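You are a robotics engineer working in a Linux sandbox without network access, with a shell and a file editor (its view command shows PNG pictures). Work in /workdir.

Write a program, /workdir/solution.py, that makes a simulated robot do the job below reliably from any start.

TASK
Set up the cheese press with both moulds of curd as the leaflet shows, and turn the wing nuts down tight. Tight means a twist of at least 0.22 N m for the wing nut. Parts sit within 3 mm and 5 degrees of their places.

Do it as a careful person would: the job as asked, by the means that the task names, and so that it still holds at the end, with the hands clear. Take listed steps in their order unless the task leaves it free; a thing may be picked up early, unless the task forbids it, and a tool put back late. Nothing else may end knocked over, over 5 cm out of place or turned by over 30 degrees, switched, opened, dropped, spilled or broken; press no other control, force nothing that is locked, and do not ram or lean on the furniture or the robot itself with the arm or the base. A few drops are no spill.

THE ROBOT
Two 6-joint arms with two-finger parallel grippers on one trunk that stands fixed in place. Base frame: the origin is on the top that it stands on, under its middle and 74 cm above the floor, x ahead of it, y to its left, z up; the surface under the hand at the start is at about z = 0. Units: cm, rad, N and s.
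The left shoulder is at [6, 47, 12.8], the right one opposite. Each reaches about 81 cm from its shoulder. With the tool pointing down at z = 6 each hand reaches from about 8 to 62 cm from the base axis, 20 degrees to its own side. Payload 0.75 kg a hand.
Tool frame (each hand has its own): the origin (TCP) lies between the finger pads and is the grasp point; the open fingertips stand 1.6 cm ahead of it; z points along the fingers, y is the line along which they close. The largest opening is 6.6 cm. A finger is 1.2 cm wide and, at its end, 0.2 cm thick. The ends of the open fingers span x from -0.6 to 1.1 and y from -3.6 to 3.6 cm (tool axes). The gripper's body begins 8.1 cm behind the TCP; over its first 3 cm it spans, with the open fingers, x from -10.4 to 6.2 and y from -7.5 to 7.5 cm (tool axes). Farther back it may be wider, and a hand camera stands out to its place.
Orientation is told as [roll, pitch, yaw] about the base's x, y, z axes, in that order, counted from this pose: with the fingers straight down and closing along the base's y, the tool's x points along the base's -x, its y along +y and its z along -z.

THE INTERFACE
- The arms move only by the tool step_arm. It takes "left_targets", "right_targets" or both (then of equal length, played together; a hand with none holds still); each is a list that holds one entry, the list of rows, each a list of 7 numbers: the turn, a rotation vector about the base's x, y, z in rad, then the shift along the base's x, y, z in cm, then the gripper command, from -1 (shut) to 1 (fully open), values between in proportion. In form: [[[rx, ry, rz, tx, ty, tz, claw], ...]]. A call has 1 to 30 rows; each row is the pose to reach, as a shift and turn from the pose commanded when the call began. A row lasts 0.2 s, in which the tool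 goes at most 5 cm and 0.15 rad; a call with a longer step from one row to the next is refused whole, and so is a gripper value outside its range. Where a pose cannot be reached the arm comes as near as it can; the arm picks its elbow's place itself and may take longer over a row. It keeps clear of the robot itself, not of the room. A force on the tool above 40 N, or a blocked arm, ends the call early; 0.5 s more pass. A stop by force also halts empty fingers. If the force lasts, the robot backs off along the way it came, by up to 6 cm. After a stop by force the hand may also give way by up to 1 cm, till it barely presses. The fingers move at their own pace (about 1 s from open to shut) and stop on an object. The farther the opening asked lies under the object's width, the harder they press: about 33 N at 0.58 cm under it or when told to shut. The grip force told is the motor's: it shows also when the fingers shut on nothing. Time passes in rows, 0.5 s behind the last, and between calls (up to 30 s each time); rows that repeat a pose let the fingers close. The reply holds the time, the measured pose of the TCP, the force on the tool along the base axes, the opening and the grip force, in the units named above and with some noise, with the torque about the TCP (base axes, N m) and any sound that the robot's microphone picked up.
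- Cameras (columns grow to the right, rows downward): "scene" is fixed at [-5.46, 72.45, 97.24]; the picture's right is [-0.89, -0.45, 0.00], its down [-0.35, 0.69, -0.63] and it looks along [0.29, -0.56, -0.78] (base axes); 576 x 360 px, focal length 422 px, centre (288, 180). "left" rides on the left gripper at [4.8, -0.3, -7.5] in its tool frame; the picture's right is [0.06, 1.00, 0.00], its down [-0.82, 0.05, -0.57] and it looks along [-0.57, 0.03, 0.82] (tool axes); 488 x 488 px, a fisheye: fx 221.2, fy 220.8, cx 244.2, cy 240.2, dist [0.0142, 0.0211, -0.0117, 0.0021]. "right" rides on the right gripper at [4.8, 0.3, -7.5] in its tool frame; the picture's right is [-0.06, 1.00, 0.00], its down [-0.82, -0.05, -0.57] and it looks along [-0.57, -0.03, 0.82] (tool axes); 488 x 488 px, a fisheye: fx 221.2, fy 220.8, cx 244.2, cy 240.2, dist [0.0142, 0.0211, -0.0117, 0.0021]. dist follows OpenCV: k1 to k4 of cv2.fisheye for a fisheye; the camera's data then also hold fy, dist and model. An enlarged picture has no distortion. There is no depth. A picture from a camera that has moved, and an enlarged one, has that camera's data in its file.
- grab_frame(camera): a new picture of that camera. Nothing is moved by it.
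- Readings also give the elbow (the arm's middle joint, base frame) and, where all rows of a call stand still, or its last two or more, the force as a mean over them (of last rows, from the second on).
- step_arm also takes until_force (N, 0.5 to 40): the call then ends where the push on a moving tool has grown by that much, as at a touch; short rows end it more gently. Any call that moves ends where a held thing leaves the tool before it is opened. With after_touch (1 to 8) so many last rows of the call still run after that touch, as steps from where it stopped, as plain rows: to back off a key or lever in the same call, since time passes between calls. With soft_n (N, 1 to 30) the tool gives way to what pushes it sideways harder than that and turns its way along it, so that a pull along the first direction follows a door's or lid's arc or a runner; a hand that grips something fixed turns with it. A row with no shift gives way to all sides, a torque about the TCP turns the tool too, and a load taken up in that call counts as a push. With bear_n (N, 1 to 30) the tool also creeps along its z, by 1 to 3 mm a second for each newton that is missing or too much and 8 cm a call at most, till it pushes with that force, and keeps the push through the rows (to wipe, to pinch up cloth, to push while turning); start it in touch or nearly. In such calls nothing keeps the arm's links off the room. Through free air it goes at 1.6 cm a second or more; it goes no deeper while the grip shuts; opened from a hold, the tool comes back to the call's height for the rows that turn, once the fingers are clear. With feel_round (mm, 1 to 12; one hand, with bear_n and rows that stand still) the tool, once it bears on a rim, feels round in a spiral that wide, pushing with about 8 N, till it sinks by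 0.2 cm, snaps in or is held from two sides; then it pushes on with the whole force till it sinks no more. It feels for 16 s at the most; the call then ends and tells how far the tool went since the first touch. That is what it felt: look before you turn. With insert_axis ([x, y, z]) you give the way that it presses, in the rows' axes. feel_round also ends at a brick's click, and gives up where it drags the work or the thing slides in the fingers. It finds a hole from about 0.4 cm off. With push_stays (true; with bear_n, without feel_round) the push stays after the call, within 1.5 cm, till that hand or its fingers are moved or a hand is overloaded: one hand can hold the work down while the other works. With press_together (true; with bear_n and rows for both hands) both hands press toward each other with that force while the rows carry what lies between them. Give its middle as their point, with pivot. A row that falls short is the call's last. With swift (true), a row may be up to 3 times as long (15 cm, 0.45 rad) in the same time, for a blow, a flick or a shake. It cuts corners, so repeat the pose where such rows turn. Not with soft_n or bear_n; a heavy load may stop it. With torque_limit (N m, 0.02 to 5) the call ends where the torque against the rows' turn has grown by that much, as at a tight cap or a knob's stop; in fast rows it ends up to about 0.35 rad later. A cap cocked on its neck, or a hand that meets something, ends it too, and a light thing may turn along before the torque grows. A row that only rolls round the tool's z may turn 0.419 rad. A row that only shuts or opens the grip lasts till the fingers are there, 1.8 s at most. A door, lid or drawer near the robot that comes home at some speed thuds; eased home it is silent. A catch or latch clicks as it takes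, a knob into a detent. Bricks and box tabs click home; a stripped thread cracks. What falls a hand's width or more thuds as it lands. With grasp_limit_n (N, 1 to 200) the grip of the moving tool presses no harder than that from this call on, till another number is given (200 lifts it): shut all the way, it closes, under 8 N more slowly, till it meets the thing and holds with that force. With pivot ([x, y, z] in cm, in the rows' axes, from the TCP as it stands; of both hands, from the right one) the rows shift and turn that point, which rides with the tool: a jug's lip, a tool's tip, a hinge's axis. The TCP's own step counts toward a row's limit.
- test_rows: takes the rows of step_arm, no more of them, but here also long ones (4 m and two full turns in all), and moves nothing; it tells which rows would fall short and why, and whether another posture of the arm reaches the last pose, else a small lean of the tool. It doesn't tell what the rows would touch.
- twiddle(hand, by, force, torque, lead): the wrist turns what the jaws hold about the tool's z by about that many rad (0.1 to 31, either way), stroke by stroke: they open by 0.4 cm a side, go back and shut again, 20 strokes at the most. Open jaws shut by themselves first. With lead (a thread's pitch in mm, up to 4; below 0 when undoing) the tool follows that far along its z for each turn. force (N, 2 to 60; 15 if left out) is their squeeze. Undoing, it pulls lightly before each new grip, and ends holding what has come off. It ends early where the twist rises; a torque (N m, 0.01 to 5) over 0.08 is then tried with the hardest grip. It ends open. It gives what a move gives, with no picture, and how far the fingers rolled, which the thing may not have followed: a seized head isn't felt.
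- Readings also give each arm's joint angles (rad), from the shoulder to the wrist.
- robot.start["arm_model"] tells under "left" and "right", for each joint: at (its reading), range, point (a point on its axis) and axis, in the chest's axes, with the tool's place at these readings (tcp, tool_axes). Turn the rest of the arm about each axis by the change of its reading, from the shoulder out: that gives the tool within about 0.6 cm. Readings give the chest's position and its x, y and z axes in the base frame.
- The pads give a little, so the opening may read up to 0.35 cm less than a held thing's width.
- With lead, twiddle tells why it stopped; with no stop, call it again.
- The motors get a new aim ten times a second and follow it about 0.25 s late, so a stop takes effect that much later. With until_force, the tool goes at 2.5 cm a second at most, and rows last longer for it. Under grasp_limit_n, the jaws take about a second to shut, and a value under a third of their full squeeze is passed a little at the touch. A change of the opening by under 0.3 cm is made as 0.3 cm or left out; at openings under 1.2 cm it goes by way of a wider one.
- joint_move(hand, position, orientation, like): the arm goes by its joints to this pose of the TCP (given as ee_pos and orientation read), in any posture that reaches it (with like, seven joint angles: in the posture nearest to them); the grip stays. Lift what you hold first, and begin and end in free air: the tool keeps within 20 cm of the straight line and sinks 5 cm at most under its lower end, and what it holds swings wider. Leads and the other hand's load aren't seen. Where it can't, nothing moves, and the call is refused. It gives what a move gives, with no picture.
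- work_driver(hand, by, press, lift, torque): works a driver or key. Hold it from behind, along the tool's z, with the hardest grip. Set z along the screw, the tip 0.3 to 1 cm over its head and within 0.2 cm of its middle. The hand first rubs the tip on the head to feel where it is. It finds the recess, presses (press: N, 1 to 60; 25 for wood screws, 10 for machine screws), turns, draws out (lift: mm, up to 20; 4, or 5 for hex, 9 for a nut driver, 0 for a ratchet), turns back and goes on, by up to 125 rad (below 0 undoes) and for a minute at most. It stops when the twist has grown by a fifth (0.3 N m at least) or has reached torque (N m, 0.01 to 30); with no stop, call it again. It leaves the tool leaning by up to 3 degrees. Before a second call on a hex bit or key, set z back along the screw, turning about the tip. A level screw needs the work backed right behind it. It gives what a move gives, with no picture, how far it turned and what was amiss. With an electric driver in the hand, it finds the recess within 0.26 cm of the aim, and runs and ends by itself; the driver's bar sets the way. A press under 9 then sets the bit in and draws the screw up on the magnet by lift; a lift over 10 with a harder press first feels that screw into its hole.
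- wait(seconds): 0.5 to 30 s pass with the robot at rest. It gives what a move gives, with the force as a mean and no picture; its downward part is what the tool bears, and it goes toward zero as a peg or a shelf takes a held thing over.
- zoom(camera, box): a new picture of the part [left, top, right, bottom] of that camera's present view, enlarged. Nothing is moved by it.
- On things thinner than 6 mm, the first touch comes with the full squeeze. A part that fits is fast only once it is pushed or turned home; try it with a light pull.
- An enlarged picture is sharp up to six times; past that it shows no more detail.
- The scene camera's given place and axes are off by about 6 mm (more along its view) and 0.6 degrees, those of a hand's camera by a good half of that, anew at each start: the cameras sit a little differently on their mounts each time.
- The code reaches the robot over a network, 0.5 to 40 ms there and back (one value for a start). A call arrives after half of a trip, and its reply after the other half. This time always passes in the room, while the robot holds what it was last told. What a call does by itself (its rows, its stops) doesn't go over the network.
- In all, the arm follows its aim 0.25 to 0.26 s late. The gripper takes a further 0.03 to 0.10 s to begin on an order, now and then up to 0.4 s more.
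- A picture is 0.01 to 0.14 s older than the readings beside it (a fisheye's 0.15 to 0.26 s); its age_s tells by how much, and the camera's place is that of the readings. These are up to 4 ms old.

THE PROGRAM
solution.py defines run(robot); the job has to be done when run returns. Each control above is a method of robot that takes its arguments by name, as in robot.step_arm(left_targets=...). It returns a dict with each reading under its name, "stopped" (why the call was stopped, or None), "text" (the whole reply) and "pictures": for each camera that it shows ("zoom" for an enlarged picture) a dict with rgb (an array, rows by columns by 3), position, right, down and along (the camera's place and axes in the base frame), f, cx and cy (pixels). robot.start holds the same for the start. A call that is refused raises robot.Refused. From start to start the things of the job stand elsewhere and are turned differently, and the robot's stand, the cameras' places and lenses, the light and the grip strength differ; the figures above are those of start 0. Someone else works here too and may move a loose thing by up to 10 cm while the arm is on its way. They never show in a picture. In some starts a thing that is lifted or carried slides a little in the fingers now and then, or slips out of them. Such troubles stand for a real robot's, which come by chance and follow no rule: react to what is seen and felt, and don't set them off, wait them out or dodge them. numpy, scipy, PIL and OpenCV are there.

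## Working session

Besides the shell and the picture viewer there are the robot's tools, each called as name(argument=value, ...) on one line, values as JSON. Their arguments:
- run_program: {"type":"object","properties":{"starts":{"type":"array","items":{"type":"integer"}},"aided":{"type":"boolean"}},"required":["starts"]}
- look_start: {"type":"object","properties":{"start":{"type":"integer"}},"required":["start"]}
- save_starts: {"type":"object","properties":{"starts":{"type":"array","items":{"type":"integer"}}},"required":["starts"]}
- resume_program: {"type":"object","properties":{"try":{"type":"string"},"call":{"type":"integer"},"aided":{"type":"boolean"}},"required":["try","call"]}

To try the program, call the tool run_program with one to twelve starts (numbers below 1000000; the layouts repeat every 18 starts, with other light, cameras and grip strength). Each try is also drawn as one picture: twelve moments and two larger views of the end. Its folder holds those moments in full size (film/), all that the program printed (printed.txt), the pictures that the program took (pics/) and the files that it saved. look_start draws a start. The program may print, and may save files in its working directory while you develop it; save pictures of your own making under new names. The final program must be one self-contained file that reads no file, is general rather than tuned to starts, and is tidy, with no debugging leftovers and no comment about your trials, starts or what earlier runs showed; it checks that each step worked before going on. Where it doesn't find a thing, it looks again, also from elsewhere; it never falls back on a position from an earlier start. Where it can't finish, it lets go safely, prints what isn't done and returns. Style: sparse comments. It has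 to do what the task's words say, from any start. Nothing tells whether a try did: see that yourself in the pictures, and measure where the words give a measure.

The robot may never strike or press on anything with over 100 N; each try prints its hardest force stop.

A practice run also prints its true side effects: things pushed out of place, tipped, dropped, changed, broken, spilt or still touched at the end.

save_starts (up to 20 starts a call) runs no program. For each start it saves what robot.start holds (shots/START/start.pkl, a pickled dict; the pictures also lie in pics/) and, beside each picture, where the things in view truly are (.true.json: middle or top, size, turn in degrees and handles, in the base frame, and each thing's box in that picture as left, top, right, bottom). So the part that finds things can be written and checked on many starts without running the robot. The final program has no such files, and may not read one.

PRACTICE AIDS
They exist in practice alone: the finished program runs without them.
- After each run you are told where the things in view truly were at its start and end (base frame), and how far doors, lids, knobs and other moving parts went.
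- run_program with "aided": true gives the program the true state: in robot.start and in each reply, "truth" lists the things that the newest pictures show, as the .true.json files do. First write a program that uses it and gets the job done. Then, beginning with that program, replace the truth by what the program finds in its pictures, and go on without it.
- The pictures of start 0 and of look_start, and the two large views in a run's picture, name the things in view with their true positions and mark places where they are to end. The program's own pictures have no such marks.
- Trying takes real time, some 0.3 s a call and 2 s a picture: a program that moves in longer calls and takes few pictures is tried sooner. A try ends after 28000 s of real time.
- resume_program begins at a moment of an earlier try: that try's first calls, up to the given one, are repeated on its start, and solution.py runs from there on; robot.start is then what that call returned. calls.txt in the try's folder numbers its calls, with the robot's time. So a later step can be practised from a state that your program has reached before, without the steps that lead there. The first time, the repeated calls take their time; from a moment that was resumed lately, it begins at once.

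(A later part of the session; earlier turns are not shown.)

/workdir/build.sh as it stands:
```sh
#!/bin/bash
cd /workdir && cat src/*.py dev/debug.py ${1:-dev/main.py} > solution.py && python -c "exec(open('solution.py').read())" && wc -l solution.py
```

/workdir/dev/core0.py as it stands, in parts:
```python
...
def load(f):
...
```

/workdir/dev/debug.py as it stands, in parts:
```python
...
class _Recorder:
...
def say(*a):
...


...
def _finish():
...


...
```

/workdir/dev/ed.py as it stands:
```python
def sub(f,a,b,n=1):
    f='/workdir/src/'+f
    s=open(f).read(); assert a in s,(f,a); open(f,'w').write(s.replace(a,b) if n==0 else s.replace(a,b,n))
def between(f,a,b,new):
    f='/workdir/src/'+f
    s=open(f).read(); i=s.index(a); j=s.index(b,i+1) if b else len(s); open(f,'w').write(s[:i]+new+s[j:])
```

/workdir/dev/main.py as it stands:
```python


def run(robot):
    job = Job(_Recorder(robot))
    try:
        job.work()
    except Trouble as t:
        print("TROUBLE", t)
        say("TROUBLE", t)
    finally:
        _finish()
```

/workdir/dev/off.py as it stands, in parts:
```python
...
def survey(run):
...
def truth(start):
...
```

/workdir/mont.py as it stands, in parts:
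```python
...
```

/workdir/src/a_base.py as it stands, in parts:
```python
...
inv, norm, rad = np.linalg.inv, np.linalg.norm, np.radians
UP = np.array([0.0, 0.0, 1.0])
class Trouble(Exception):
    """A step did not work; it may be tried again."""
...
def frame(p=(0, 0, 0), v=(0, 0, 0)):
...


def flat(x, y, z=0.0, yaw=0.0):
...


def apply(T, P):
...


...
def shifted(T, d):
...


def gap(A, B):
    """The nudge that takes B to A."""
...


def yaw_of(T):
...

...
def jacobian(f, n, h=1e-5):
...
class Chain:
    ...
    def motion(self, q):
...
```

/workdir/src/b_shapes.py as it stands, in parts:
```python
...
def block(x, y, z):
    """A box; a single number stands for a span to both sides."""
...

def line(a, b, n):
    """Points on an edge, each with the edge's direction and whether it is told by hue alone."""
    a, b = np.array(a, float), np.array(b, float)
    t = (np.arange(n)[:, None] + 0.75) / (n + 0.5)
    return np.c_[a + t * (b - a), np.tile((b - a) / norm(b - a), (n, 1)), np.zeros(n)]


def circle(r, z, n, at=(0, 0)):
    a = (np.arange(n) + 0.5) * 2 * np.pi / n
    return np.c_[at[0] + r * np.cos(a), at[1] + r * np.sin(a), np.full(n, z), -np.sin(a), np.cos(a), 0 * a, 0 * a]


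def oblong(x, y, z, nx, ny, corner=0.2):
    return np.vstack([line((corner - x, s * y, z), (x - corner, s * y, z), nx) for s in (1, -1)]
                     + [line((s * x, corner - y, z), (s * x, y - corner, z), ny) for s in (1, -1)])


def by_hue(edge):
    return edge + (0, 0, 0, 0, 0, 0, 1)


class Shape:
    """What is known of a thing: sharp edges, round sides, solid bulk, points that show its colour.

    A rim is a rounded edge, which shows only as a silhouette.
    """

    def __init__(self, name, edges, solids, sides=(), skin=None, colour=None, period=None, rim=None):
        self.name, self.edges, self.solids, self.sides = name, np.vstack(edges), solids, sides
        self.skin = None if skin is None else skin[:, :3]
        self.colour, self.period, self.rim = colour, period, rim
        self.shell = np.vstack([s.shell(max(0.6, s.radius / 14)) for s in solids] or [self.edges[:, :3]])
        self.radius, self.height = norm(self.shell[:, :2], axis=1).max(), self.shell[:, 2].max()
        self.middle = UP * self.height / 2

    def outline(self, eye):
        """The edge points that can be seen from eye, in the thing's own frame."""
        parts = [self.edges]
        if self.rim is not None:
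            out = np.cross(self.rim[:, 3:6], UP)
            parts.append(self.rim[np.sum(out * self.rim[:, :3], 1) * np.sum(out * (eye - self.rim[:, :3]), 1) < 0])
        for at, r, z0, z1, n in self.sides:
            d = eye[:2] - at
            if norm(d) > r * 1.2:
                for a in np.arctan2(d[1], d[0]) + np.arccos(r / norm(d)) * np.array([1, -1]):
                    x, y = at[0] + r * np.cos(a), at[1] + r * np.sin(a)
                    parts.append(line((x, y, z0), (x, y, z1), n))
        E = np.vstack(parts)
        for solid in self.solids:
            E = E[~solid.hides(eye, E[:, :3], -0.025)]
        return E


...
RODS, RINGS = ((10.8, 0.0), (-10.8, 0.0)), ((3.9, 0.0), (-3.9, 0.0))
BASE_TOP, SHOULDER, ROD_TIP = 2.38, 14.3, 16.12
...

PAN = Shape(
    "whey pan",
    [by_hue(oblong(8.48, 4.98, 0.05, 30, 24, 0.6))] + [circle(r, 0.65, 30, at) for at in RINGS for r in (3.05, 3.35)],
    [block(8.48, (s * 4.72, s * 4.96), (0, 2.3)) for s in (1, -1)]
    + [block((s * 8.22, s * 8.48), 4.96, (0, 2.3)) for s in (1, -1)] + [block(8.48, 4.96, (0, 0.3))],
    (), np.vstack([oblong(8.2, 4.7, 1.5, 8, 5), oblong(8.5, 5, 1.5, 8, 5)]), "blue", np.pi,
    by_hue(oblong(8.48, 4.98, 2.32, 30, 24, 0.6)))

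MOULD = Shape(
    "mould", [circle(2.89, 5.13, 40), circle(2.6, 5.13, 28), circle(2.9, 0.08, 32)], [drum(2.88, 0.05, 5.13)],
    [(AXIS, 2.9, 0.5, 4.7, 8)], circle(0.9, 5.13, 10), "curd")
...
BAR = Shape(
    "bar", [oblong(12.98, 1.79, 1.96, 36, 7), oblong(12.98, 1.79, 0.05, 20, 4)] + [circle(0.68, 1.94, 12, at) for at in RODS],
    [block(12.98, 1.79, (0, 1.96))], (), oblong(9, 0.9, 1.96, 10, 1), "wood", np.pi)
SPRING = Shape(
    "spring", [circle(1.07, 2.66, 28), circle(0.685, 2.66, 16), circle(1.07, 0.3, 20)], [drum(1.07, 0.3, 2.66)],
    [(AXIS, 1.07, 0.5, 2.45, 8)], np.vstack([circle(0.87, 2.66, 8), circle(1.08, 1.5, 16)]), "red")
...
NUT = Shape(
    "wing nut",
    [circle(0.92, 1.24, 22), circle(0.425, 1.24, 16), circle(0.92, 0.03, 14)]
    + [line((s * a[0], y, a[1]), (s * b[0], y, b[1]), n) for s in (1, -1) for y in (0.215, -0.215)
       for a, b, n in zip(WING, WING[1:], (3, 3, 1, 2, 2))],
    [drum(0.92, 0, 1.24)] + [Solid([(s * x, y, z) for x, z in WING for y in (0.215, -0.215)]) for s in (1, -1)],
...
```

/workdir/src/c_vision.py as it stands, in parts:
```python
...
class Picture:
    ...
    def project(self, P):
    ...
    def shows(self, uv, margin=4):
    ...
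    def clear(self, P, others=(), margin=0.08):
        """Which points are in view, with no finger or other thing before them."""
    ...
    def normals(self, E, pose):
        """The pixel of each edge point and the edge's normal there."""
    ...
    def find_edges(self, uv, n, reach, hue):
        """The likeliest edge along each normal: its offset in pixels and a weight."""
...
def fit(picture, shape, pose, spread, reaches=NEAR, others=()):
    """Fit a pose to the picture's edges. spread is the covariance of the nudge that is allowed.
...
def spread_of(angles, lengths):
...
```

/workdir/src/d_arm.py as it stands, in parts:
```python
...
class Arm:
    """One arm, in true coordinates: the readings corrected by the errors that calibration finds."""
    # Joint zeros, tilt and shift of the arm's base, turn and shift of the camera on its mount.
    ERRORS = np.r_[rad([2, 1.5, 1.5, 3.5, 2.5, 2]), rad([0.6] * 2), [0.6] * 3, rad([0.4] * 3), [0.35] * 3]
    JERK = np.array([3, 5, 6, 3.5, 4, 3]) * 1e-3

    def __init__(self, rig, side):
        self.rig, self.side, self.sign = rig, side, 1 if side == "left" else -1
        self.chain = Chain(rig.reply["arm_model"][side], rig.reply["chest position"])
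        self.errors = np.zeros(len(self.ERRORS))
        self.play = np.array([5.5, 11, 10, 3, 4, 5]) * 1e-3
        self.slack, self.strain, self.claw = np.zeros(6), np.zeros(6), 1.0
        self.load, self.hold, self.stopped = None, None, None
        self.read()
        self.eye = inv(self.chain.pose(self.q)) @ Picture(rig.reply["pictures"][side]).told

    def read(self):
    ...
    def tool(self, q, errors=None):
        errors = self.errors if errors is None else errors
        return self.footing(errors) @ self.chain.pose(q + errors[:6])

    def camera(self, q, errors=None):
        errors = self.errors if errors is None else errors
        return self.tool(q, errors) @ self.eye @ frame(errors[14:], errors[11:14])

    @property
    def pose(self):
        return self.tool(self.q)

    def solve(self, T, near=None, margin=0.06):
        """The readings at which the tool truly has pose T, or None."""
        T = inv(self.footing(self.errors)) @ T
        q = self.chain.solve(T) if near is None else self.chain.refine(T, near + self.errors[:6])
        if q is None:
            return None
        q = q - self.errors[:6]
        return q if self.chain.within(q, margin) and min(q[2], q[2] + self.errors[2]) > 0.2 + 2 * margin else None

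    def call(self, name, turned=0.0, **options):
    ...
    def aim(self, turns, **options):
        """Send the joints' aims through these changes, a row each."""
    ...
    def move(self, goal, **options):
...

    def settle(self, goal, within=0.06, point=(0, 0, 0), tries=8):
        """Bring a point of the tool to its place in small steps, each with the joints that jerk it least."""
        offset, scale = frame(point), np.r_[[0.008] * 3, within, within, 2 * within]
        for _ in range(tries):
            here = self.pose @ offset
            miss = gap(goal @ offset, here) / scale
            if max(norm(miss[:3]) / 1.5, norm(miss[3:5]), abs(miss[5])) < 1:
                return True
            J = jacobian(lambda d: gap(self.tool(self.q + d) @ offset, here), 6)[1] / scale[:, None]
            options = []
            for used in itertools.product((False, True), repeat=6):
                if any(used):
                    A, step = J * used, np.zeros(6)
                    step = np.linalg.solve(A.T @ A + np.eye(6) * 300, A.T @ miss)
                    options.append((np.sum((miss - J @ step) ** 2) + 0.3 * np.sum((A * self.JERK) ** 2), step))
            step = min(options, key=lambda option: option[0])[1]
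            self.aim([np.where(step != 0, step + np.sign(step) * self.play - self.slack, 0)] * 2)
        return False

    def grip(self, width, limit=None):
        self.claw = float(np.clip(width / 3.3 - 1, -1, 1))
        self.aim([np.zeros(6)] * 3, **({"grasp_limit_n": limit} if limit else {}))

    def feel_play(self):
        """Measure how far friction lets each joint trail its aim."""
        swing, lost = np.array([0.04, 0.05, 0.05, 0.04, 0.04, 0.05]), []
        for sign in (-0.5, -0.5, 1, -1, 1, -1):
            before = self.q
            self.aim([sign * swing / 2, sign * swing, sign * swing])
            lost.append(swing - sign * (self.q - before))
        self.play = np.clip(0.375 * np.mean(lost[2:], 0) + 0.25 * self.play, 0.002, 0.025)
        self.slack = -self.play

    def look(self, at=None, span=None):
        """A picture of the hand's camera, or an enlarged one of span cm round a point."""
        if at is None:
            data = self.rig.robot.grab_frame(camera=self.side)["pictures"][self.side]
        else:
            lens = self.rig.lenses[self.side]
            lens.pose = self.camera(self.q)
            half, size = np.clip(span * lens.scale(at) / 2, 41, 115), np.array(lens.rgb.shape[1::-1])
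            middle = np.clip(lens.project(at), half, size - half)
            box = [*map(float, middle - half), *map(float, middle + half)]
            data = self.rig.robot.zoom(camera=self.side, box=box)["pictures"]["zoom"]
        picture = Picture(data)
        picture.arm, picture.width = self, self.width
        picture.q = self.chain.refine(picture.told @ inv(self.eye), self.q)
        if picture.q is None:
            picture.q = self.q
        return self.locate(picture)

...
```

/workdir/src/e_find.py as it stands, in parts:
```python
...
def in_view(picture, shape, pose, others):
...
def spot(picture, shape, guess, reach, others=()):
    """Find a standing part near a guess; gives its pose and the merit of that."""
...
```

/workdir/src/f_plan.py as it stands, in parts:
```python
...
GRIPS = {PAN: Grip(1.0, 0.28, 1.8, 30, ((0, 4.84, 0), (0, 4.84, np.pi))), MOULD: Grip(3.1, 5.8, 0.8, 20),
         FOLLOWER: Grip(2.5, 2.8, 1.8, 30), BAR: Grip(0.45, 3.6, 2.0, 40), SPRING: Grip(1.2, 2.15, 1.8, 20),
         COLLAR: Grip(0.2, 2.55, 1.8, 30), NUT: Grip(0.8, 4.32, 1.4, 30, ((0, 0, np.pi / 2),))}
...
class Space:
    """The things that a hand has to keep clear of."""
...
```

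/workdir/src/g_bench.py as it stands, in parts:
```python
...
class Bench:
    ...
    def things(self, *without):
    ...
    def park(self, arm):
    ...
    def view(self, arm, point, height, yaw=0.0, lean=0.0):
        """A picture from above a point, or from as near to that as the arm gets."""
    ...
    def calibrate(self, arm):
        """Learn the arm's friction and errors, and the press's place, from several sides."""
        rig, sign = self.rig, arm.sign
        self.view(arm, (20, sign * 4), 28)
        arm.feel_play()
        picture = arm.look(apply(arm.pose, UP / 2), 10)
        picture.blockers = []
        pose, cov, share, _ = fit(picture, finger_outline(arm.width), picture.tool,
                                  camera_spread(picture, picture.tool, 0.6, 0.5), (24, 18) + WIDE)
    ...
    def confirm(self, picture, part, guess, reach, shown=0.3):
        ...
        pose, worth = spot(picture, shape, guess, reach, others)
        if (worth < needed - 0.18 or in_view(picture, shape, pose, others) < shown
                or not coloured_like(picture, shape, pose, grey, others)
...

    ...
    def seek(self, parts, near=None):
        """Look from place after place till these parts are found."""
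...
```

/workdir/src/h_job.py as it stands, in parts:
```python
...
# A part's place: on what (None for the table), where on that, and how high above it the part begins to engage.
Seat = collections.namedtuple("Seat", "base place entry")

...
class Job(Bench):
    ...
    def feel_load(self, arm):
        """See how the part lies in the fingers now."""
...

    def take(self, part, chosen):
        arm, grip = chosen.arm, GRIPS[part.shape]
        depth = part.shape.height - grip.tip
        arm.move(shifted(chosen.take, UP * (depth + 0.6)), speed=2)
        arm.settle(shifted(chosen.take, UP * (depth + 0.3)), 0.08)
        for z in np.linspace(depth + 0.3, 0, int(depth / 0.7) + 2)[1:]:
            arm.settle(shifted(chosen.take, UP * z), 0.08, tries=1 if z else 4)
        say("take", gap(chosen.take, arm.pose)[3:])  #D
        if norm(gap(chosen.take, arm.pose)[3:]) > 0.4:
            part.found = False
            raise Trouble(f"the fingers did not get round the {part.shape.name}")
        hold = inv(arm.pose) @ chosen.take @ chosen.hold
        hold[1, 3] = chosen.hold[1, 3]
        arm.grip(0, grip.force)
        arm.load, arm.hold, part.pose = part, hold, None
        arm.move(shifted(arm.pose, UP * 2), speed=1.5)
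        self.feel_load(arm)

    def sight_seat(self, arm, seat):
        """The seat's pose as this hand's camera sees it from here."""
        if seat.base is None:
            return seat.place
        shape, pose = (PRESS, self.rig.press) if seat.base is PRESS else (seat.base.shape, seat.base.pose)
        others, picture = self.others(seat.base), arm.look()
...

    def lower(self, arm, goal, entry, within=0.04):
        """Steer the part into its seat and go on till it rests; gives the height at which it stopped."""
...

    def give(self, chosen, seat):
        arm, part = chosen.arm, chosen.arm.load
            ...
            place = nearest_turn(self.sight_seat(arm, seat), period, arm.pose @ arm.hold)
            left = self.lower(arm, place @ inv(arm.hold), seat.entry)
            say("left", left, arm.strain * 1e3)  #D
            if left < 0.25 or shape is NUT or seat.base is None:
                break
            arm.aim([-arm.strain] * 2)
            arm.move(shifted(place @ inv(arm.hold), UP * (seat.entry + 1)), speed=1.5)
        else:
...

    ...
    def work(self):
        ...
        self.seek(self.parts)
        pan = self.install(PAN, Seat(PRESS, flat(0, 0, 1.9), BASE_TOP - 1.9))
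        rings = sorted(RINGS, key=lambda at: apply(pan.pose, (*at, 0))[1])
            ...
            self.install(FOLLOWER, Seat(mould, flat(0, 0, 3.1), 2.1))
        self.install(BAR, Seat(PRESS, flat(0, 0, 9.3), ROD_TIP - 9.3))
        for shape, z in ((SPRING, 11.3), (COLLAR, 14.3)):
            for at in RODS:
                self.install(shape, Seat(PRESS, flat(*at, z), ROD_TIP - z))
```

```bash
cd /workdir && cat > tmp/e1.py <<'E'
exec(open('/workdir/dev/ed.py').read())
sub('d_arm.py','''    JERK = np.array([3, 5, 6, 3.5, 4, 3]) * 1e-3
''','''    JERK = np.array([1.6, 0, 3.2, 1.8, 2.1, 1.6]) * 1e-3
''')
sub('d_arm.py','''        self.play = np.array([5.5, 11, 10, 3, 4, 5]) * 1e-3
''','')
sub('d_arm.py','''    def solve(self, T, near=None''','''    @property
    def play(self):
        """How far friction lets each joint trail its aim."""
        return np.array([4.5, 4 + 0.17 * norm(self.pose[:2, 3] - self.chain.shoulder[:2]), 8, 2, 2.6, 4.5]) * 1e-3

    def solve(self, T, near=None''')
between('d_arm.py','    def settle(','    def grip(','''    def nudge(self, step, rows=1, **options):
        """Turn some joints a little and leave the others stuck where they are."""
        step = np.where(step != 0, step + np.sign(step) * self.play - self.slack, 0)
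        return self.aim([step * min(1, (i + 1) / rows) for i in range(rows + 1)], **options)

    def settle(self, goal, within, point=(0, 0, 0), spin=0.02, tries=8):
        """Set the other joints so that the shoulder alone can lower a point of the tool to its place."""
        offset, scale = frame(point), np.r_[0.008, 0.008, spin, [within] * 3]
        for _ in range(tries):
            here = self.pose @ offset
            miss = gap(goal @ offset, here) / scale
            J = jacobian(lambda d: gap(self.tool(self.q + d) @ offset, here), 6)[1] / scale[:, None]
            options = []
            for used in itertools.product((0, 1), repeat=5):
                A = J * np.insert(used, 1, 1)
                step = np.linalg.solve(A.T @ A + np.eye(6) * 300, A.T @ miss)
                options.append((np.sum((miss - J @ step) ** 2) + np.sum((A * self.JERK) ** 2), step * (1, 0, 1, 1, 1, 1)))
            step = min(options, key=lambda option: option[0])[1]
            say("  settle", options[0][0], miss * scale, step * 1e3)  #D
            if options[0][0] < 2 or not step.any():
                return
            self.nudge(step)

    def sink(self, depth):
        """Lower the tool by the shoulder alone, which keeps it from jerking sideways."""
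        rate = self.chain.motion(self.q + self.errors[:6])[1][5, 1]
        return self.nudge(np.array([0, -depth / rate, 0, 0, 0, 0]), int(abs(depth) / 0.25) + 1)

    def relax(self):
        """Take back what the aims have run beyond an obstacle."""
        self.aim([-self.strain] * 2)
        self.strain = np.zeros(6)

''')
between('d_arm.py','    def feel_play(','    def look(','')
sub('g_bench.py','''        arm.feel_play()
''','')
sub('g_bench.py',"Learn the arm's friction and errors, and","Learn the arm's errors, and")
sub('g_bench.py','''        if (worth < needed - 0.18 or in_view''','''        crowded = norm(Space(self.things(part, *filter(self.missing, self.parts))).points - pose[:3, 3], axis=1).min() < 1.2
        if (worth < needed - 0.18 or crowded or in_view''')
between('h_job.py','    def take(','    def sight_seat(','''    def take(self, part, chosen):
        arm, grip = chosen.arm, GRIPS[part.shape]
        depth = part.shape.height - grip.tip
        arm.move(shifted(chosen.take, UP * (depth + 0.9)), speed=2)
        arm.settle(shifted(chosen.take, UP * (depth + 0.3)), 0.07, tries=4)
        for z in np.linspace(depth + 0.3, 0.45, int(depth / 1.2) + 2)[1:]:
            arm.move(shifted(chosen.take, UP * z), speed=0.6)
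        arm.settle(chosen.take, 0.08, tries=3)
        for _ in range(3):
            if gap(arm.pose, chosen.take)[5] > 0.07:
                arm.sink(gap(arm.pose, chosen.take)[5])
        say("take", gap(chosen.take, arm.pose)[3:])  #D
        if norm(gap(chosen.take, arm.pose)[3:]) > 0.45:
            part.found = False
            raise Trouble(f"the fingers did not get round the {part.shape.name}")
        hold = inv(arm.pose) @ chosen.take @ chosen.hold
        hold[1, 3] = chosen.hold[1, 3]
        arm.grip(0, grip.force)
        arm.load, arm.hold, part.pose = part, hold, None
        arm.move(shifted(arm.pose, UP * 2), speed=1.5)
        self.feel_load(arm)

''')
between('h_job.py','    def lower(','    def give(','''    def descend(self, arm, goal, level):
        """Go straight down to a height over the goal, unless something holds the part up; gives the height reached."""
        arm.strain, aimed, start = np.zeros(6), arm.q, arm.pose
        z = top = gap(start, goal)[5]
        while z > level + 0.01 and gap(arm.pose, goal)[5] - z < 0.3:
            z = max(level, z - 0.5)
            q = arm.solve(shifted(start, UP * (z - top)), aimed, 0.0)
            if q is None:
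                raise Trouble("the seat is out of reach")
            step = q - aimed + np.clip(arm.slack + 4 * (q - aimed), -arm.play, arm.play) - arm.slack
            going, aimed = arm.aim([step / 2, step]), q
            say("  down", z, apply(arm.pose, arm.hold[:3, 3]) - apply(goal, arm.hold[:3, 3]), arm.force, arm.stopped or "")  #D
            if not going:
                break
        return gap(arm.pose, goal)[5]

    def enter(self, arm, goal, level, within):
        """Steer the part past an edge at that height over its goal; True if it got in."""
        shape, foot = arm.load.shape, arm.hold[:3, 3]
        arm.settle(shifted(goal, UP * level), within, foot, within / shape.radius if shape.period else 0.05)
        arm.strain = np.zeros(6)
        arm.sink(gap(arm.pose, goal)[5] - level + 0.3)
        say("entry", level, np.degrees(gap(arm.pose, goal)[:3]), apply(arm.pose, foot) - apply(goal, foot), arm.force)  #D
        if gap(arm.pose, goal)[5] > level - 0.2:
            arm.sink(0.3)
            say("entry", level, np.degrees(gap(arm.pose, goal)[:3]), apply(arm.pose, foot) - apply(goal, foot), arm.force)  #D
        arm.look()  #D
        if gap(arm.pose, goal)[5] > level - 0.2:
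            arm.aim([np.zeros(6)] * 2, bear_n=8, feel_round=4, insert_axis=[0, 0, -1])
            say("felt", arm.rig.reply["text"].split("time_s")[0], arm.stopped, apply(arm.pose, foot) - apply(goal, foot), arm.force)  #D
            arm.look()  #D
        return gap(arm.pose, goal)[5] < level - 0.2

    def lower(self, arm, goal, seat):
        """Bring the part down into its seat; True if it got there."""
        arm.move(shifted(goal, UP * (seat.entry + 0.9)), speed=1.5)
        if seat.base is not None and not self.enter(arm, goal, seat.entry, 0.08 if seat.neck else 0.04):
            return False
        if seat.neck and (self.descend(arm, goal, seat.neck + 0.6) > seat.neck + 0.9
                          or not self.enter(arm, goal, seat.neck, 0.04)):
            return False
        return self.descend(arm, goal, -0.7) < 0.6

''')
sub('h_job.py','''            left = self.lower(arm, place @ inv(arm.hold), seat.entry)
            say("left", left, arm.strain * 1e3)  #D
            if left < 0.25 or shape is NUT or seat.base is None:
                break
            arm.aim([-arm.strain] * 2)
''','''            if self.lower(arm, place @ inv(arm.hold), seat):
                break
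            arm.relax()
''')
sub('h_job.py','''        arm.aim([-arm.strain] * 2)
        self.let_go''','''        arm.relax()
        self.let_go''')
sub('h_job.py','"base place entry")','"base place entry neck", defaults=[0])')
sub('h_job.py','flat(0, 0, 1.9), BASE_TOP - 1.9)','flat(0, 0, 1.8), BASE_TOP - 1.8)')
sub('h_job.py','flat(0, 0, 9.3), ROD_TIP - 9.3)','flat(0, 0, 9.2), ROD_TIP - 9.2, SHOULDER - 9.2)')
sub('h_job.py','(SPRING, 11.3)','(SPRING, 11.2)')
sub('h_job.py','flat(*at, z), ROD_TIP - z)','flat(*at, z), ROD_TIP - z, SHOULDER - z)')
E
python tmp/e1.py && ./build.sh && python - <<'E'
import pickle
L=pickle.load(open('/workdir/runs/010_start0/log.pkl','rb'))
for t in L[118][3]['truth']: print(t)
E
```

```text
1422 solution.py
{'name': 'whey pan', 'centre': [24.9, -0.3, 3.4], 'size': [17.0, 10.0, 2.4], 'yaw': -91.0, 'tilt': 2, 'foot_top_z': [1.8, 4.9], 'handles': [[20.1, -0.3, 4.0]]}
{'name': 'press bar', 'centre': [39.6, -27.9, 1.0], 'size': [26.0, 3.6, 2.0], 'yaw': -117.0, 'tilt': 0, 'foot_top_z': [0.0, 2.0]}
{'name': 'cheese mould', 'centre': [40.9, 9.5, 2.6], 'size': [5.8, 5.8, 5.2], 'yaw': -82.0, 'tilt': 0, 'foot_top_z': [0.0, 5.2]}
{'name': 'follower', 'centre': [32.0, 40.7, 2.0], 'size': [5.0, 5.0, 4.0], 'yaw': -88.0, 'tilt': 0, 'foot_top_z': [0.0, 4.0]}
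{'name': 'press spring', 'centre': [15.0, -23.0, 1.5], 'size': [2.2, 2.1, 3.0], 'yaw': -104.0, 'tilt': 0, 'foot_top_z': [0.0, 3.0]}
{'name': 'spring collar', 'centre': [7.4, -18.5, 0.5], 'size': [2.6, 2.5, 1.0], 'yaw': -107.0, 'tilt': 0, 'foot_top_z': [0.0, 1.0], 'handles': [[7.4, -18.5, 0.5]]}
{'name': 'cheese mould', 'centre': [26.7, 29.3, 2.6], 'size': [5.8, 5.8, 5.2], 'yaw': -77.0, 'tilt': 0, 'foot_top_z': [0.0, 5.2]}
{'name': 'follower', 'centre': [21.6, 46.3, 2.0], 'size': [5.0, 5.0, 4.0], 'yaw': -92.0, 'tilt': 0, 'foot_top_z': [0.0, 4.0]}
{'name': 'press spring', 'centre': [24.3, -23.1, 1.5], 'size': [2.2, 2.1, 3.0], 'yaw': -100.0, 'tilt': 0, 'foot_top_z': [0.0, 3.0]}
{'name': 'spring collar', 'centre': [25.7, -32.0, 0.5], 'size': [2.6, 2.5, 1.0], 'yaw': -130.0, 'tilt': 0, 'foot_top_z': [0.0, 1.0], 'handles': [[25.7, -32.0, 0.5]]}
{'name': 'wing nut', 'centre': [14.4, -35.8, 1.3], 'size': [4.4, 1.8, 2.5], 'yaw': -85.0, 'tilt': 0, 'foot_top_z': [0.0, 2.5]}
{'name': 'wing nut', 'centre': [20.9, -42.4, 1.3], 'size': [4.4, 1.8, 2.5], 'yaw': -88.0, 'tilt': 0, 'foot_top_z': [0.0, 2.5]}
```

run_program(starts=[0], aided=true)

```text
start 0: the program ran to its end; ended at 118 s after 85 calls; force stops 0; side effects: none; picture: runs/012_start0/film.png
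truly, at the start (base frame, cm): whey pan middle [8.5, 16.8, 1.2], turned -119.0 degrees; press bar middle [39.6, -27.9, 1.0], turned -117.0 degrees; cheese mould middle [40.9, 9.5, 2.6], turned -82.0 degrees; follower middle [32.0, 40.7, 2.0], turned -88.0 degrees; press spring middle [15.0, -23.0, 1.5], turned -104.0 degrees; spring collar middle [7.4, -18.5, 0.5], turned -107.0 degrees; cheese mould middle [26.7, 29.3, 2.6], turned -77.0 degrees; follower middle [21.6, 46.3, 2.0], turned -92.0 degrees; press spring middle [24.3, -23.1, 1.5], turned -100.0 degrees; spring collar middle [25.7, -32.0, 0.5], turned -130.0 degrees; wing nut middle [14.4, -35.8, 1.3], turned -85.0 degrees; wing nut middle [20.9, -42.4, 1.3], turned -88.0 degrees; leaflet middle [50.7, 38.3, 13.3], turned -96.0 degrees; water jug middle [63.0, -50.0, 10.5], turned -75.0 degrees
truly, at the end (base frame, cm): whey pan middle [8.8, 17.1, 1.2], turned -120.0 degrees; press bar middle [39.6, -27.9, 1.0], turned -117.0 degrees; cheese mould middle [40.9, 9.5, 2.6], turned -82.0 degrees; follower middle [32.0, 40.7, 2.0], turned -88.0 degrees; press spring middle [15.0, -23.0, 1.5], turned -104.0 degrees; spring collar middle [7.4, -18.5, 0.5], turned -107.0 degrees; cheese mould middle [26.7, 29.3, 2.6], turned -77.0 degrees; follower middle [21.6, 46.3, 2.0], turned -92.0 degrees; press spring middle [24.3, -23.1, 1.5], turned -100.0 degrees; spring collar middle [25.7, -32.0, 0.5], turned -130.0 degrees; wing nut middle [14.4, -35.8, 1.3], turned -85.0 degrees; wing nut middle [20.9, -42.4, 1.3], turned -88.0 degrees
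TROUBLE the left hand was stopped on its way
```

```bash
cd /workdir && tail -n +14 runs/012_start0/notes.txt; tail -8 runs/012_start0/calls.txt | cut -c1-300; python - <<'E'
import pickle
L=pickle.load(open('/workdir/runs/012_start0/log.pkl','rb'))
print(L[-1][3]['text'])
E
```

```text
[36] sight 0.92 167 [ 0.01 -0.24  0.04]
[40] confirm whey pan [ 8.66 16.62 -0.72] 60.89 0.86 0.86
[41] confirm follower [21.55 46.54  0.2 ] 90.00 0.84 0.92
[42] confirm mould [26.87 29.64  0.03] 90.00 0.94 0.95
[43] confirm wing nut [42.98 12.07  0.  ] 159.07 0.44 0.49
[46] confirm follower [32.12 40.82  0.27] 90.00 0.83 0.88
[47] confirm mould [41.28  9.65  0.13] 90.00 0.91 0.94
[52] confirm bar [ 40.1  -27.74  -0.02] 63.37 0.95 0.95
[53] confirm spring [ 24.88 -22.9   -0.1 ] 0.00 0.89 0.92
[54] confirm spring [ 15.53 -22.85   0.06] 0.00 0.96 0.96
[55] confirm collar [ 26.17 -31.81   0.16] -0.00 0.90 0.94
[56] confirm wing nut [ 15.   -35.69  -0.1 ] 94.56 0.59 0.73
[57] confirm wing nut [ 6.08 -0.48 -0.03] 109.06 0.42 0.32
[58] confirm wing nut [ 21.59 -42.19   0.04] 91.78 0.52 0.76
[68] confirm collar [  7.82 -18.06   0.07] 90.00 0.91 0.97
[68] plan whey pan left 3.11 lean 0.00  [ 4.33 18.76  1.97] [20.52 -0.03  4.46]
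[74] confirm whey pan [ 8.92 17.14 -0.48] 61.22 0.82 0.82
[75]   settle 20.53 [-0.   -0.    0.    0.08 -0.04 -0.68] [  0.     0.     0.    -3.89 -14.13   4.33]
[76]   settle 3.48 [ 0.01 -0.   -0.   -0.05  0.14 -0.61] [ 0.    0.    0.    3.05 -3.98 -3.35]
[77]   settle 1.27 [ 0.02 -0.   -0.   -0.03  0.21 -0.48] [ 0.    0.    0.    2.54  2.85 -2.66]
[79]   settle 6.80 [ 0.   -0.    0.   -0.02 -0.06 -0.36] [  0.     0.     0.     0.   -10.23   0.  ]
[80]   settle 0.26 [ 0.01  0.    0.01  0.02  0.12 -0.28] [0. 0. 0. 0. 0. 5.]
[81] take [0.06 0.09 0.05]
[84] hold whey pan 0.23 0.72 97 [-0.43  0.89  0.01] [-0.03  0.09 -0.35]
[85] TROUBLE the left hand was stopped on its way
78 108.5 s step_arm
79 109.6 s step_arm
80 110.5 s step_arm
81 111.6 s step_arm
82 112.9 s step_arm
83 114.0 s step_arm
84 114.0 s grab_frame
85 118.0 s step_arm
time_s: 118.0
left_ee_pos: [3.73, 19.66, 21.65]
left_orientation: [-0.077, -0.03, -2.033]
left_wrist_force: [0.5, 0.5, -2.0]
left_torque: [-0.05, -0.02, -0.02]
left_grip_width: 0.0
left_finger_force: 26.1
left_joint angles: [1.593, -0.276, 0.0, 1.904, 0.082, 1.52, -0.445]
left_elbow: [6.09, 49.4, 43.28]
right_ee_pos: [20.84, -49.83, 27.89]
right_orientation: [0.049, 0.035, 0.014]
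right_wrist_force: [0.7, 0.5, 0.3]
right_torque: [-0.01, -0.05, -0.04]
right_grip_width: 6.61
right_finger_force: 0.1
right_joint angles: [-0.239, -0.637, 0.0, 1.96, 0.04, 1.866, -0.243]
right_elbow: [-6.7, -43.89, 40.49]
left joints allow a turn about the tool's z of: [2.618, -3.491]
chest position: [-0.01, -0.0, 12.81]
chest axes: [[1.0, 0.0, 0.0], [0.0, 1.0, 0.0], [0.0, 0.0, 1.0]]
heard: thud
stopped in row 6 (left hand): the held thing left the tool; the commanded pose is now the measured one
```

```bash
cd /workdir && python - <<'E'
import pickle
L=pickle.load(open('/workdir/runs/012_start0/log.pkl','rb'))
for e in L[80:86]:
    r=e[3]; print(e[0],e[1],{k:v for k,v in e[2].items() if 'targets' not in k},r.get('left_ee_pos'),r.get('left_grip_width'),r.get('left_finger_force'),[t for t in r.get('truth',[]) if t['name']=='whey pan'])
E
cat runs/012_start0/printed.txt; ls runs/012_start0 runs/012_start0/film
```

```text
80 step_arm {} [3.87, 19.29, 2.83] 2.06 0.1 [{'name': 'whey pan', 'centre': [8.5, 16.8, 1.2], 'size': [17.0, 10.0, 2.4], 'yaw': -119.0, 'tilt': 0, 'foot_top_z': [0.0, 2.4], 'handles': [[4.3, 19.1, 1.8]]}]
81 step_arm {} [3.84, 19.32, 2.51] 2.06 0.0 [{'name': 'whey pan', 'centre': [8.5, 16.8, 1.2], 'size': [17.0, 10.0, 2.4], 'yaw': -119.0, 'tilt': 0, 'foot_top_z': [0.0, 2.4], 'handles': [[4.3, 19.1, 1.8]]}]
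82 step_arm {'grasp_limit_n': 30} [3.81, 19.29, 2.5] 0.23 32.8 [{'name': 'whey pan', 'centre': [8.5, 16.8, 1.2], 'size': [17.0, 10.0, 2.4], 'yaw': -120.0, 'tilt': 0, 'foot_top_z': [0.0, 2.4], 'handles': [[4.3, 19.2, 1.8]]}]
83 step_arm {} [3.78, 19.56, 4.34] 0.23 33.0 [{'name': 'whey pan', 'centre': [8.5, 17.0, 3.0], 'size': [17.0, 10.0, 2.4], 'yaw': -120.0, 'tilt': 1, 'foot_top_z': [1.7, 4.3], 'handles': [[4.3, 19.4, 3.6]]}]
84 grab_frame {'camera': 'left'} None None None [{'name': 'whey pan', 'centre': [8.5, 17.0, 3.0], 'size': [17.0, 10.0, 2.4], 'yaw': -120.0, 'tilt': 1, 'foot_top_z': [1.7, 4.3], 'handles': [[4.3, 19.4, 3.6]]}]
85 step_arm {} [3.73, 19.66, 21.65] 0.0 26.1 [{'name': 'whey pan', 'centre': [8.8, 17.1, 1.2], 'size': [17.0, 10.0, 2.4], 'yaw': -120.0, 'tilt': 0, 'foot_top_z': [0.0, 2.4], 'handles': [[4.6, 19.5, 1.8]]}]
TROUBLE the left hand was stopped on its way
runs/012_start0:
calls.txt
film
film.png
log.pkl
notes.txt
pics
printed.txt
s0074_confirm.jpg
s0084_hold.jpg
solution.py

runs/012_start0/film:
00_0s.png
01_14s.png
02_19s.png
03_34s.png
04_47s.png
05_54s.png
06_67s.png
07_73s.png
08_87s.png
09_101s.png
10_107s.png
11_118s.png
```

View /workdir/runs/012_start0/s0084_hold.jpg

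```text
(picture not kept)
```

```bash
cd /workdir && cat > dev/t16.py <<'E'
exec(open('/workdir/dev/off.py').read())
np.set_printoptions(precision=3)
name={'PAN':'whey pan','MOULD':'cheese mould','FOLLOWER':'follower','BAR':'press bar','SPRING':'press spring','COLLAR':'spring collar','NUT':'wing nut'}
key=sys.argv[1]; shape=globals()[key]
rows=[]
for run in sorted(os.listdir('runs')):
    if run[:3] not in ('007','008'): continue
    try: rig,views=survey(run)
    except Exception as e: continue
    T=truth(int(run.split('start')[1])); T=T if isinstance(T,list) else T['things']
    for t in T:
        if t['name']!=name[key]: continue
        c=t.get('centre',t.get('middle'))
        for tag,p in views:
            guess=flat(c[0],c[1],0,rad(t['yaw']))
            if p.dist is None or in_view(p,shape,guess,())<0.8 or p.scale(guess[:3,3])<5.5: continue
            pose,w=spot(p,shape,guess,1.5)
            if w<0.65: continue
            free=pose[2,3]
            pose=flat(*pose[:2,3],0,yaw_of(pose))
            pose,cov,share,n=fit(p,shape,pose,spread_of((.01,.01,3),(.5,.5,.001)),(6,4,3,3,2.5))
            E=p.outline(shape,pose); uv,nn=p.normals(E,pose); off,wt=p.find_edges(uv,nn,3,E[:,6]>0)
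            out=np.cross(E[:,3:6],UP); vert=norm(out,axis=1)<.1
            out[vert]=E[vert,:3]*(1,1,0); out/=norm(out,axis=1,keepdims=True)
            ctr=np.zeros((len(E),3))
            if shape is PAN:
                ring=np.abs(E[:,2]-.65)<.01; ctr[ring,0]=np.sign(E[ring,0])*3.9
            out*=np.sign(np.sum(out*(E[:,:3]-ctr),1))[:,None]
            f=lambda D:((p.project(apply(pose,E[:,:3]+1e-3*D))-uv)*nn).sum(1)/1e-3
            a,b=f(out),f(UP)
            r=norm((E[:,:3]-ctr)[:,:2],axis=1)
            for i in range(len(E)):
                if shape in (PAN,BAR) and (shape is BAR or not ring[i]): g=('x' if abs(E[i,3])>.999 else 'y' if abs(E[i,4])>.999 else 'o',round(E[i,2],2))
                elif vert[i]: g=('side',0)
                else: g=(round(r[i],2),round(E[i,2],2))
                rows.append((str(g),a[i],b[i],off[i],wt[i],free))
print('free z',np.mean([r[5] for r in rows]),np.std([r[5] for r in rows]))
for g in sorted(set(r[0] for r in rows)):
    M=np.array([r[1:5] for r in rows if r[0]==g]); A,y,w=M[:,:2],M[:,2],M[:,3]; x=np.zeros(2)
    for _ in range(10):
        ww=w/(1+((A@x-y)/.8)**2); x=np.linalg.solve(A.T@(A*ww[:,None])+np.eye(2)*50,A.T@(ww*y))
    print(g,len(M),'dr,dz',x,'wt %.2f'%w.mean(),'mad px %.2f'%np.median(np.abs(A@x-y)))
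E
for s in PAN MOULD FOLLOWER BAR; do echo $s; python dev/t16.py $s 2>&1 | sed 's/np.float64//g'; done
```

```text
PAN
free z -0.5711822214448525 0.2530399666852541
('x', (0.05)) 1491 dr,dz [-0.036  0.207] wt 0.62 mad px 0.71
('x', (2.32)) 3053 dr,dz [-0.054 -0.09 ] wt 0.98 mad px 0.52
('y', (0.05)) 839 dr,dz [-0.062  0.054] wt 0.92 mad px 0.39
('y', (2.32)) 2540 dr,dz [-0.054 -0.241] wt 0.98 mad px 0.60
((3.05), (0.65)) 4631 dr,dz [-0.016 -0.048] wt 0.98 mad px 0.61
((3.35), (0.65)) 4619 dr,dz [-0.041 -0.045] wt 0.95 mad px 0.60
MOULD
free z 0.12870850335826348 0.08975108124329507
('side', 0) 3570 dr,dz [0.004 0.   ] wt 1.00 mad px 0.17
((2.6), (5.13)) 6324 dr,dz [-0.034 -0.055] wt 1.00 mad px 0.19
((2.89), (5.13)) 8997 dr,dz [0.043 0.024] wt 1.00 mad px 0.18
((2.9), (0.08)) 3492 dr,dz [-0.008  0.045] wt 0.89 mad px 0.20
FOLLOWER
free z -0.011601180094289957 0.07222007694108899
('side', 0) 1224 dr,dz [-0.1  0. ] wt 0.92 mad px 0.55
((1.39), (3.87)) 2856 dr,dz [-0.035 -0.009] wt 0.96 mad px 0.22
((2.5), (0.03)) 1596 dr,dz [-0.037 -0.086] wt 1.00 mad px 0.43
((2.5), (1.12)) 3673 dr,dz [0.006 0.012] wt 1.00 mad px 0.12
BAR
free z -0.09022017462092295 0.13669616452166888
('o', (1.94)) 1223 dr,dz [ 0.007 -0.087] wt 0.99 mad px 0.21
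('x', (0.05)) 993 dr,dz [-0.084 -0.042] wt 1.00 mad px 0.21
('x', (1.96)) 3736 dr,dz [-0.004 -0.011] wt 1.00 mad px 0.14
('y', (0.05)) 50 dr,dz [-0.007  0.068] wt 1.00 mad px 0.37
('y', (1.96)) 665 dr,dz [-0.028  0.019] wt 0.99 mad px 0.22
```

```bash
cd /workdir && python - <<'E'
import cv2,glob,numpy as np
fs=sorted(glob.glob('runs/012_start0/pics/*.png')); print(fs[-4:])
a=cv2.imread(fs[-1])[0:300,190:488]; b=cv2.imread(fs[-2])[0:300,150:448]
cv2.imwrite('tmp/a.png',np.hstack([cv2.resize(x,None,fx=2.6,fy=2.6,interpolation=cv2.INTER_CUBIC) for x in (a,b)]))
E
```

```text
['runs/012_start0/pics/080_left.png', 'runs/012_start0/pics/081_zoom.png', 'runs/012_start0/pics/089_left.png', 'runs/012_start0/pics/101_left.png']
```

View /workdir/tmp/a.png

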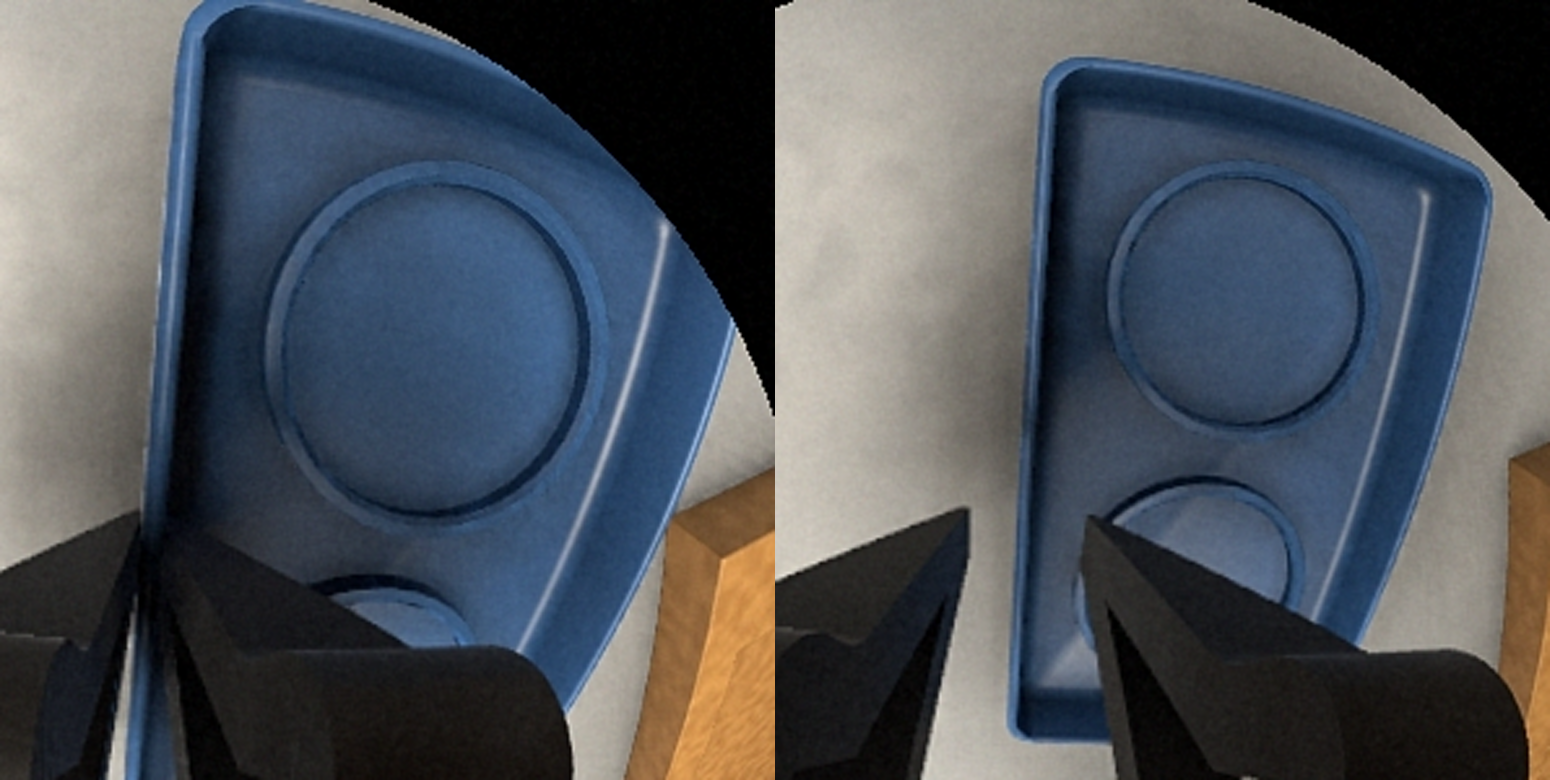

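```bash
cd /workdir && cat > tmp/e2.py <<'E'
exec(open('/workdir/dev/ed.py').read())
between('b_shapes.py','def line(','class Shape','''def line(a, b, n):
    """Points on an edge. Each has its direction, whether hue alone tells it, and the side from which it shows."""
    a, b = np.array(a, float), np.array(b, float)
    t = (np.arange(n)[:, None] + 0.75) / (n + 0.5)
    return np.c_[a + t * (b - a), np.tile((b - a) / norm(b - a), (n, 1)), np.zeros((n, 2))]


def circle(r, z, n, at=(0, 0)):
    a = (np.arange(n) + 0.5) * 2 * np.pi / n
    return np.c_[at[0] + r * np.cos(a), at[1] + r * np.sin(a), np.full(n, z), -np.sin(a), np.cos(a), np.zeros((n, 3))]


def oblong(x, y, z, nx, ny, corner=0.2):
    return np.vstack([line((s * (corner - x), -s * y, z), (s * (x - corner), -s * y, z), nx) for s in (1, -1)]
                     + [line((s * x, s * (corner - y), z), (s * x, s * (y - corner), z), ny) for s in (1, -1)])


def by_hue(loop):
    return loop + np.eye(8)[6]


def from_outside(loop):
    return loop + np.eye(8)[7]


def from_inside(loop):
    return loop - np.eye(8)[7]


''')
between('b_shapes.py','''    """What is known of a thing''','        self.name, self.edges','''    """What is known of a thing: its edges, solid bulk and round sides, and points that show its colour."""

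    def __init__(self, name, edges, solids, sides=(), skin=None, colour=None, period=None):
''')
sub('b_shapes.py','self.colour, self.period, self.rim = colour, period, rim','self.colour, self.period = colour, period')
between('b_shapes.py','        parts = [self.edges]','        for at, r,','''        E = self.edges
        parts = [E[E[:, 7] * np.sum(np.cross(E[:, 3:6], UP) * (eye - E[:, :3]), 1) >= 0]]
''')
between('b_shapes.py','PAN = Shape','MOULD = ','''PAN = Shape(
    "whey pan",
    [by_hue(oblong(8.44, 4.93, 0.1, 30, 24, 0.6)), by_hue(from_inside(oblong(8.44, 4.93, 2.2, 30, 24, 0.6)))]
    + [loop for at in RINGS for loop in (circle(3.05, 0.65, 30, at), circle(3.35, 0.65, 30, at),
                                         from_inside(circle(3.05, 0.3, 30, at)), from_outside(circle(3.35, 0.3, 30, at)))],
    [block(8.42, (s * 4.7, s * 4.91), (0.1, 2.18)) for s in (1, -1)]
    + [block((s * 8.2, s * 8.42), 4.91, (0.1, 2.18)) for s in (1, -1)] + [block(8.42, 4.91, (0, 0.28))],
    (), np.vstack([oblong(8.15, 4.65, 1.5, 8, 5), oblong(8.5, 5, 1.5, 8, 5)]), "blue", np.pi)

''')
E
python tmp/e2.py; sed -i 's/ring=np.abs(E\[:,2\]-.65)<.01/ring=E[:,6]==0/' dev/t16.py; python dev/t16.py PAN | sed 's/np.float64//g'
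```

```text
free z -0.36740299656993264 0.24534124147548286
('x', (0.1)) 1581 dr,dz [-0.011  0.325] wt 0.77 mad px 0.47
('x', (2.2)) 3094 dr,dz [-0.017 -0.129] wt 0.99 mad px 0.49
('y', (0.1)) 935 dr,dz [-0.04   0.133] wt 0.97 mad px 0.33
('y', (2.2)) 2595 dr,dz [-0.05  -0.102] wt 1.00 mad px 0.41
((3.05), (0.3)) 2941 dr,dz [-0.043  0.092] wt 0.99 mad px 0.52
((3.05), (0.65)) 4793 dr,dz [-0.01  -0.143] wt 0.98 mad px 0.63
((3.35), (0.3)) 1802 dr,dz [-0.053 -0.009] wt 0.95 mad px 0.46
((3.35), (0.65)) 4783 dr,dz [-0.041 -0.082] wt 0.95 mad px 0.57
```

```bash
cd /workdir && cat > dev/c4.py <<'E'


def run(robot):
    job = Job(_Recorder(robot)); views = []
    try:
        job.park(job.arms[0]); job.park(job.arms[1])
        arm = job.arms[0]
        job.calibrate(arm)
        pan = job.parts[0]
        job.seek([pan], np.array([10., 17, 0]))
        for dx, dy, z, yaw, lean in ((0, 0, 14, -2.0, 0), (0, 3, 12, -0.5, 0), (3, 3, 12, -1.2, 0), (0, 5, 13, -2.6, 0), (0, -2, 19, 0.8, 0), (2, 6, 14, -1.5, 0.3), (-2, 2, 15, -1, -0.3)):
            p = job.view(arm, pan.pose[:2, 3] + (dx, dy), z, yaw, lean)
            if p is None: continue
            views.append((len(views), len(_LOG) - 1)); tag = views[-1][0]
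            for at, span in (((3.9, 0, .5), 8), ((-3.9, 0, .5), 8), ((7, 4, 1), 6), ((-7, -4, 1), 6), ((7, -4, 1), 6), ((-7, 4, 1), 6)):
                if p.clear(apply(pan.pose, at)[None])[0]:
                    arm.look(apply(pan.pose, at), span); views.append((tag, len(_LOG) - 1))
        say(pan.pose)
    finally:
        _pickle.dump((job.rig.state, views), open('views.pkl', 'wb'))
        _finish()
E
./build.sh dev/c4.py
```

```text
1436 solution.py
```

run_program(starts=[0])

```text
start 0: the program ran to its end; ended at 66 s after 79 calls; force stops 0; side effects: none; picture: runs/013_start0/film.png
truly, at the start (base frame, cm): whey pan middle [8.5, 16.8, 1.2], turned -119.0 degrees; press bar middle [39.6, -27.9, 1.0], turned -117.0 degrees; cheese mould middle [40.9, 9.5, 2.6], turned -82.0 degrees; follower middle [32.0, 40.7, 2.0], turned -88.0 degrees; press spring middle [15.0, -23.0, 1.5], turned -104.0 degrees; spring collar middle [7.4, -18.5, 0.5], turned -107.0 degrees; cheese mould middle [26.7, 29.3, 2.6], turned -77.0 degrees; follower middle [21.6, 46.3, 2.0], turned -92.0 degrees; press spring middle [24.3, -23.1, 1.5], turned -100.0 degrees; spring collar middle [25.7, -32.0, 0.5], turned -130.0 degrees; wing nut middle [14.4, -35.8, 1.3], turned -85.0 degrees; wing nut middle [20.9, -42.4, 1.3], turned -88.0 degrees; leaflet middle [50.7, 38.3, 13.3], turned -96.0 degrees; water jug middle [63.0, -50.0, 10.5], turned -75.0 degrees
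truly, at the end (base frame, cm): whey pan middle [8.5, 16.8, 1.2], turned -119.0 degrees; press bar middle [39.6, -27.9, 1.0], turned -117.0 degrees; cheese mould middle [40.9, 9.5, 2.6], turned -82.0 degrees; follower middle [32.0, 40.7, 2.0], turned -88.0 degrees; press spring middle [15.0, -23.0, 1.5], turned -104.0 degrees; spring collar middle [7.4, -18.5, 0.5], turned -107.0 degrees; cheese mould middle [26.7, 29.3, 2.6], turned -77.0 degrees; follower middle [21.6, 46.3, 2.0], turned -92.0 degrees; press spring middle [24.3, -23.1, 1.5], turned -100.0 degrees; spring collar middle [25.7, -32.0, 0.5], turned -130.0 degrees; wing nut middle [14.4, -35.8, 1.3], turned -85.0 degrees; wing nut middle [20.9, -42.4, 1.3], turned -88.0 degrees
```

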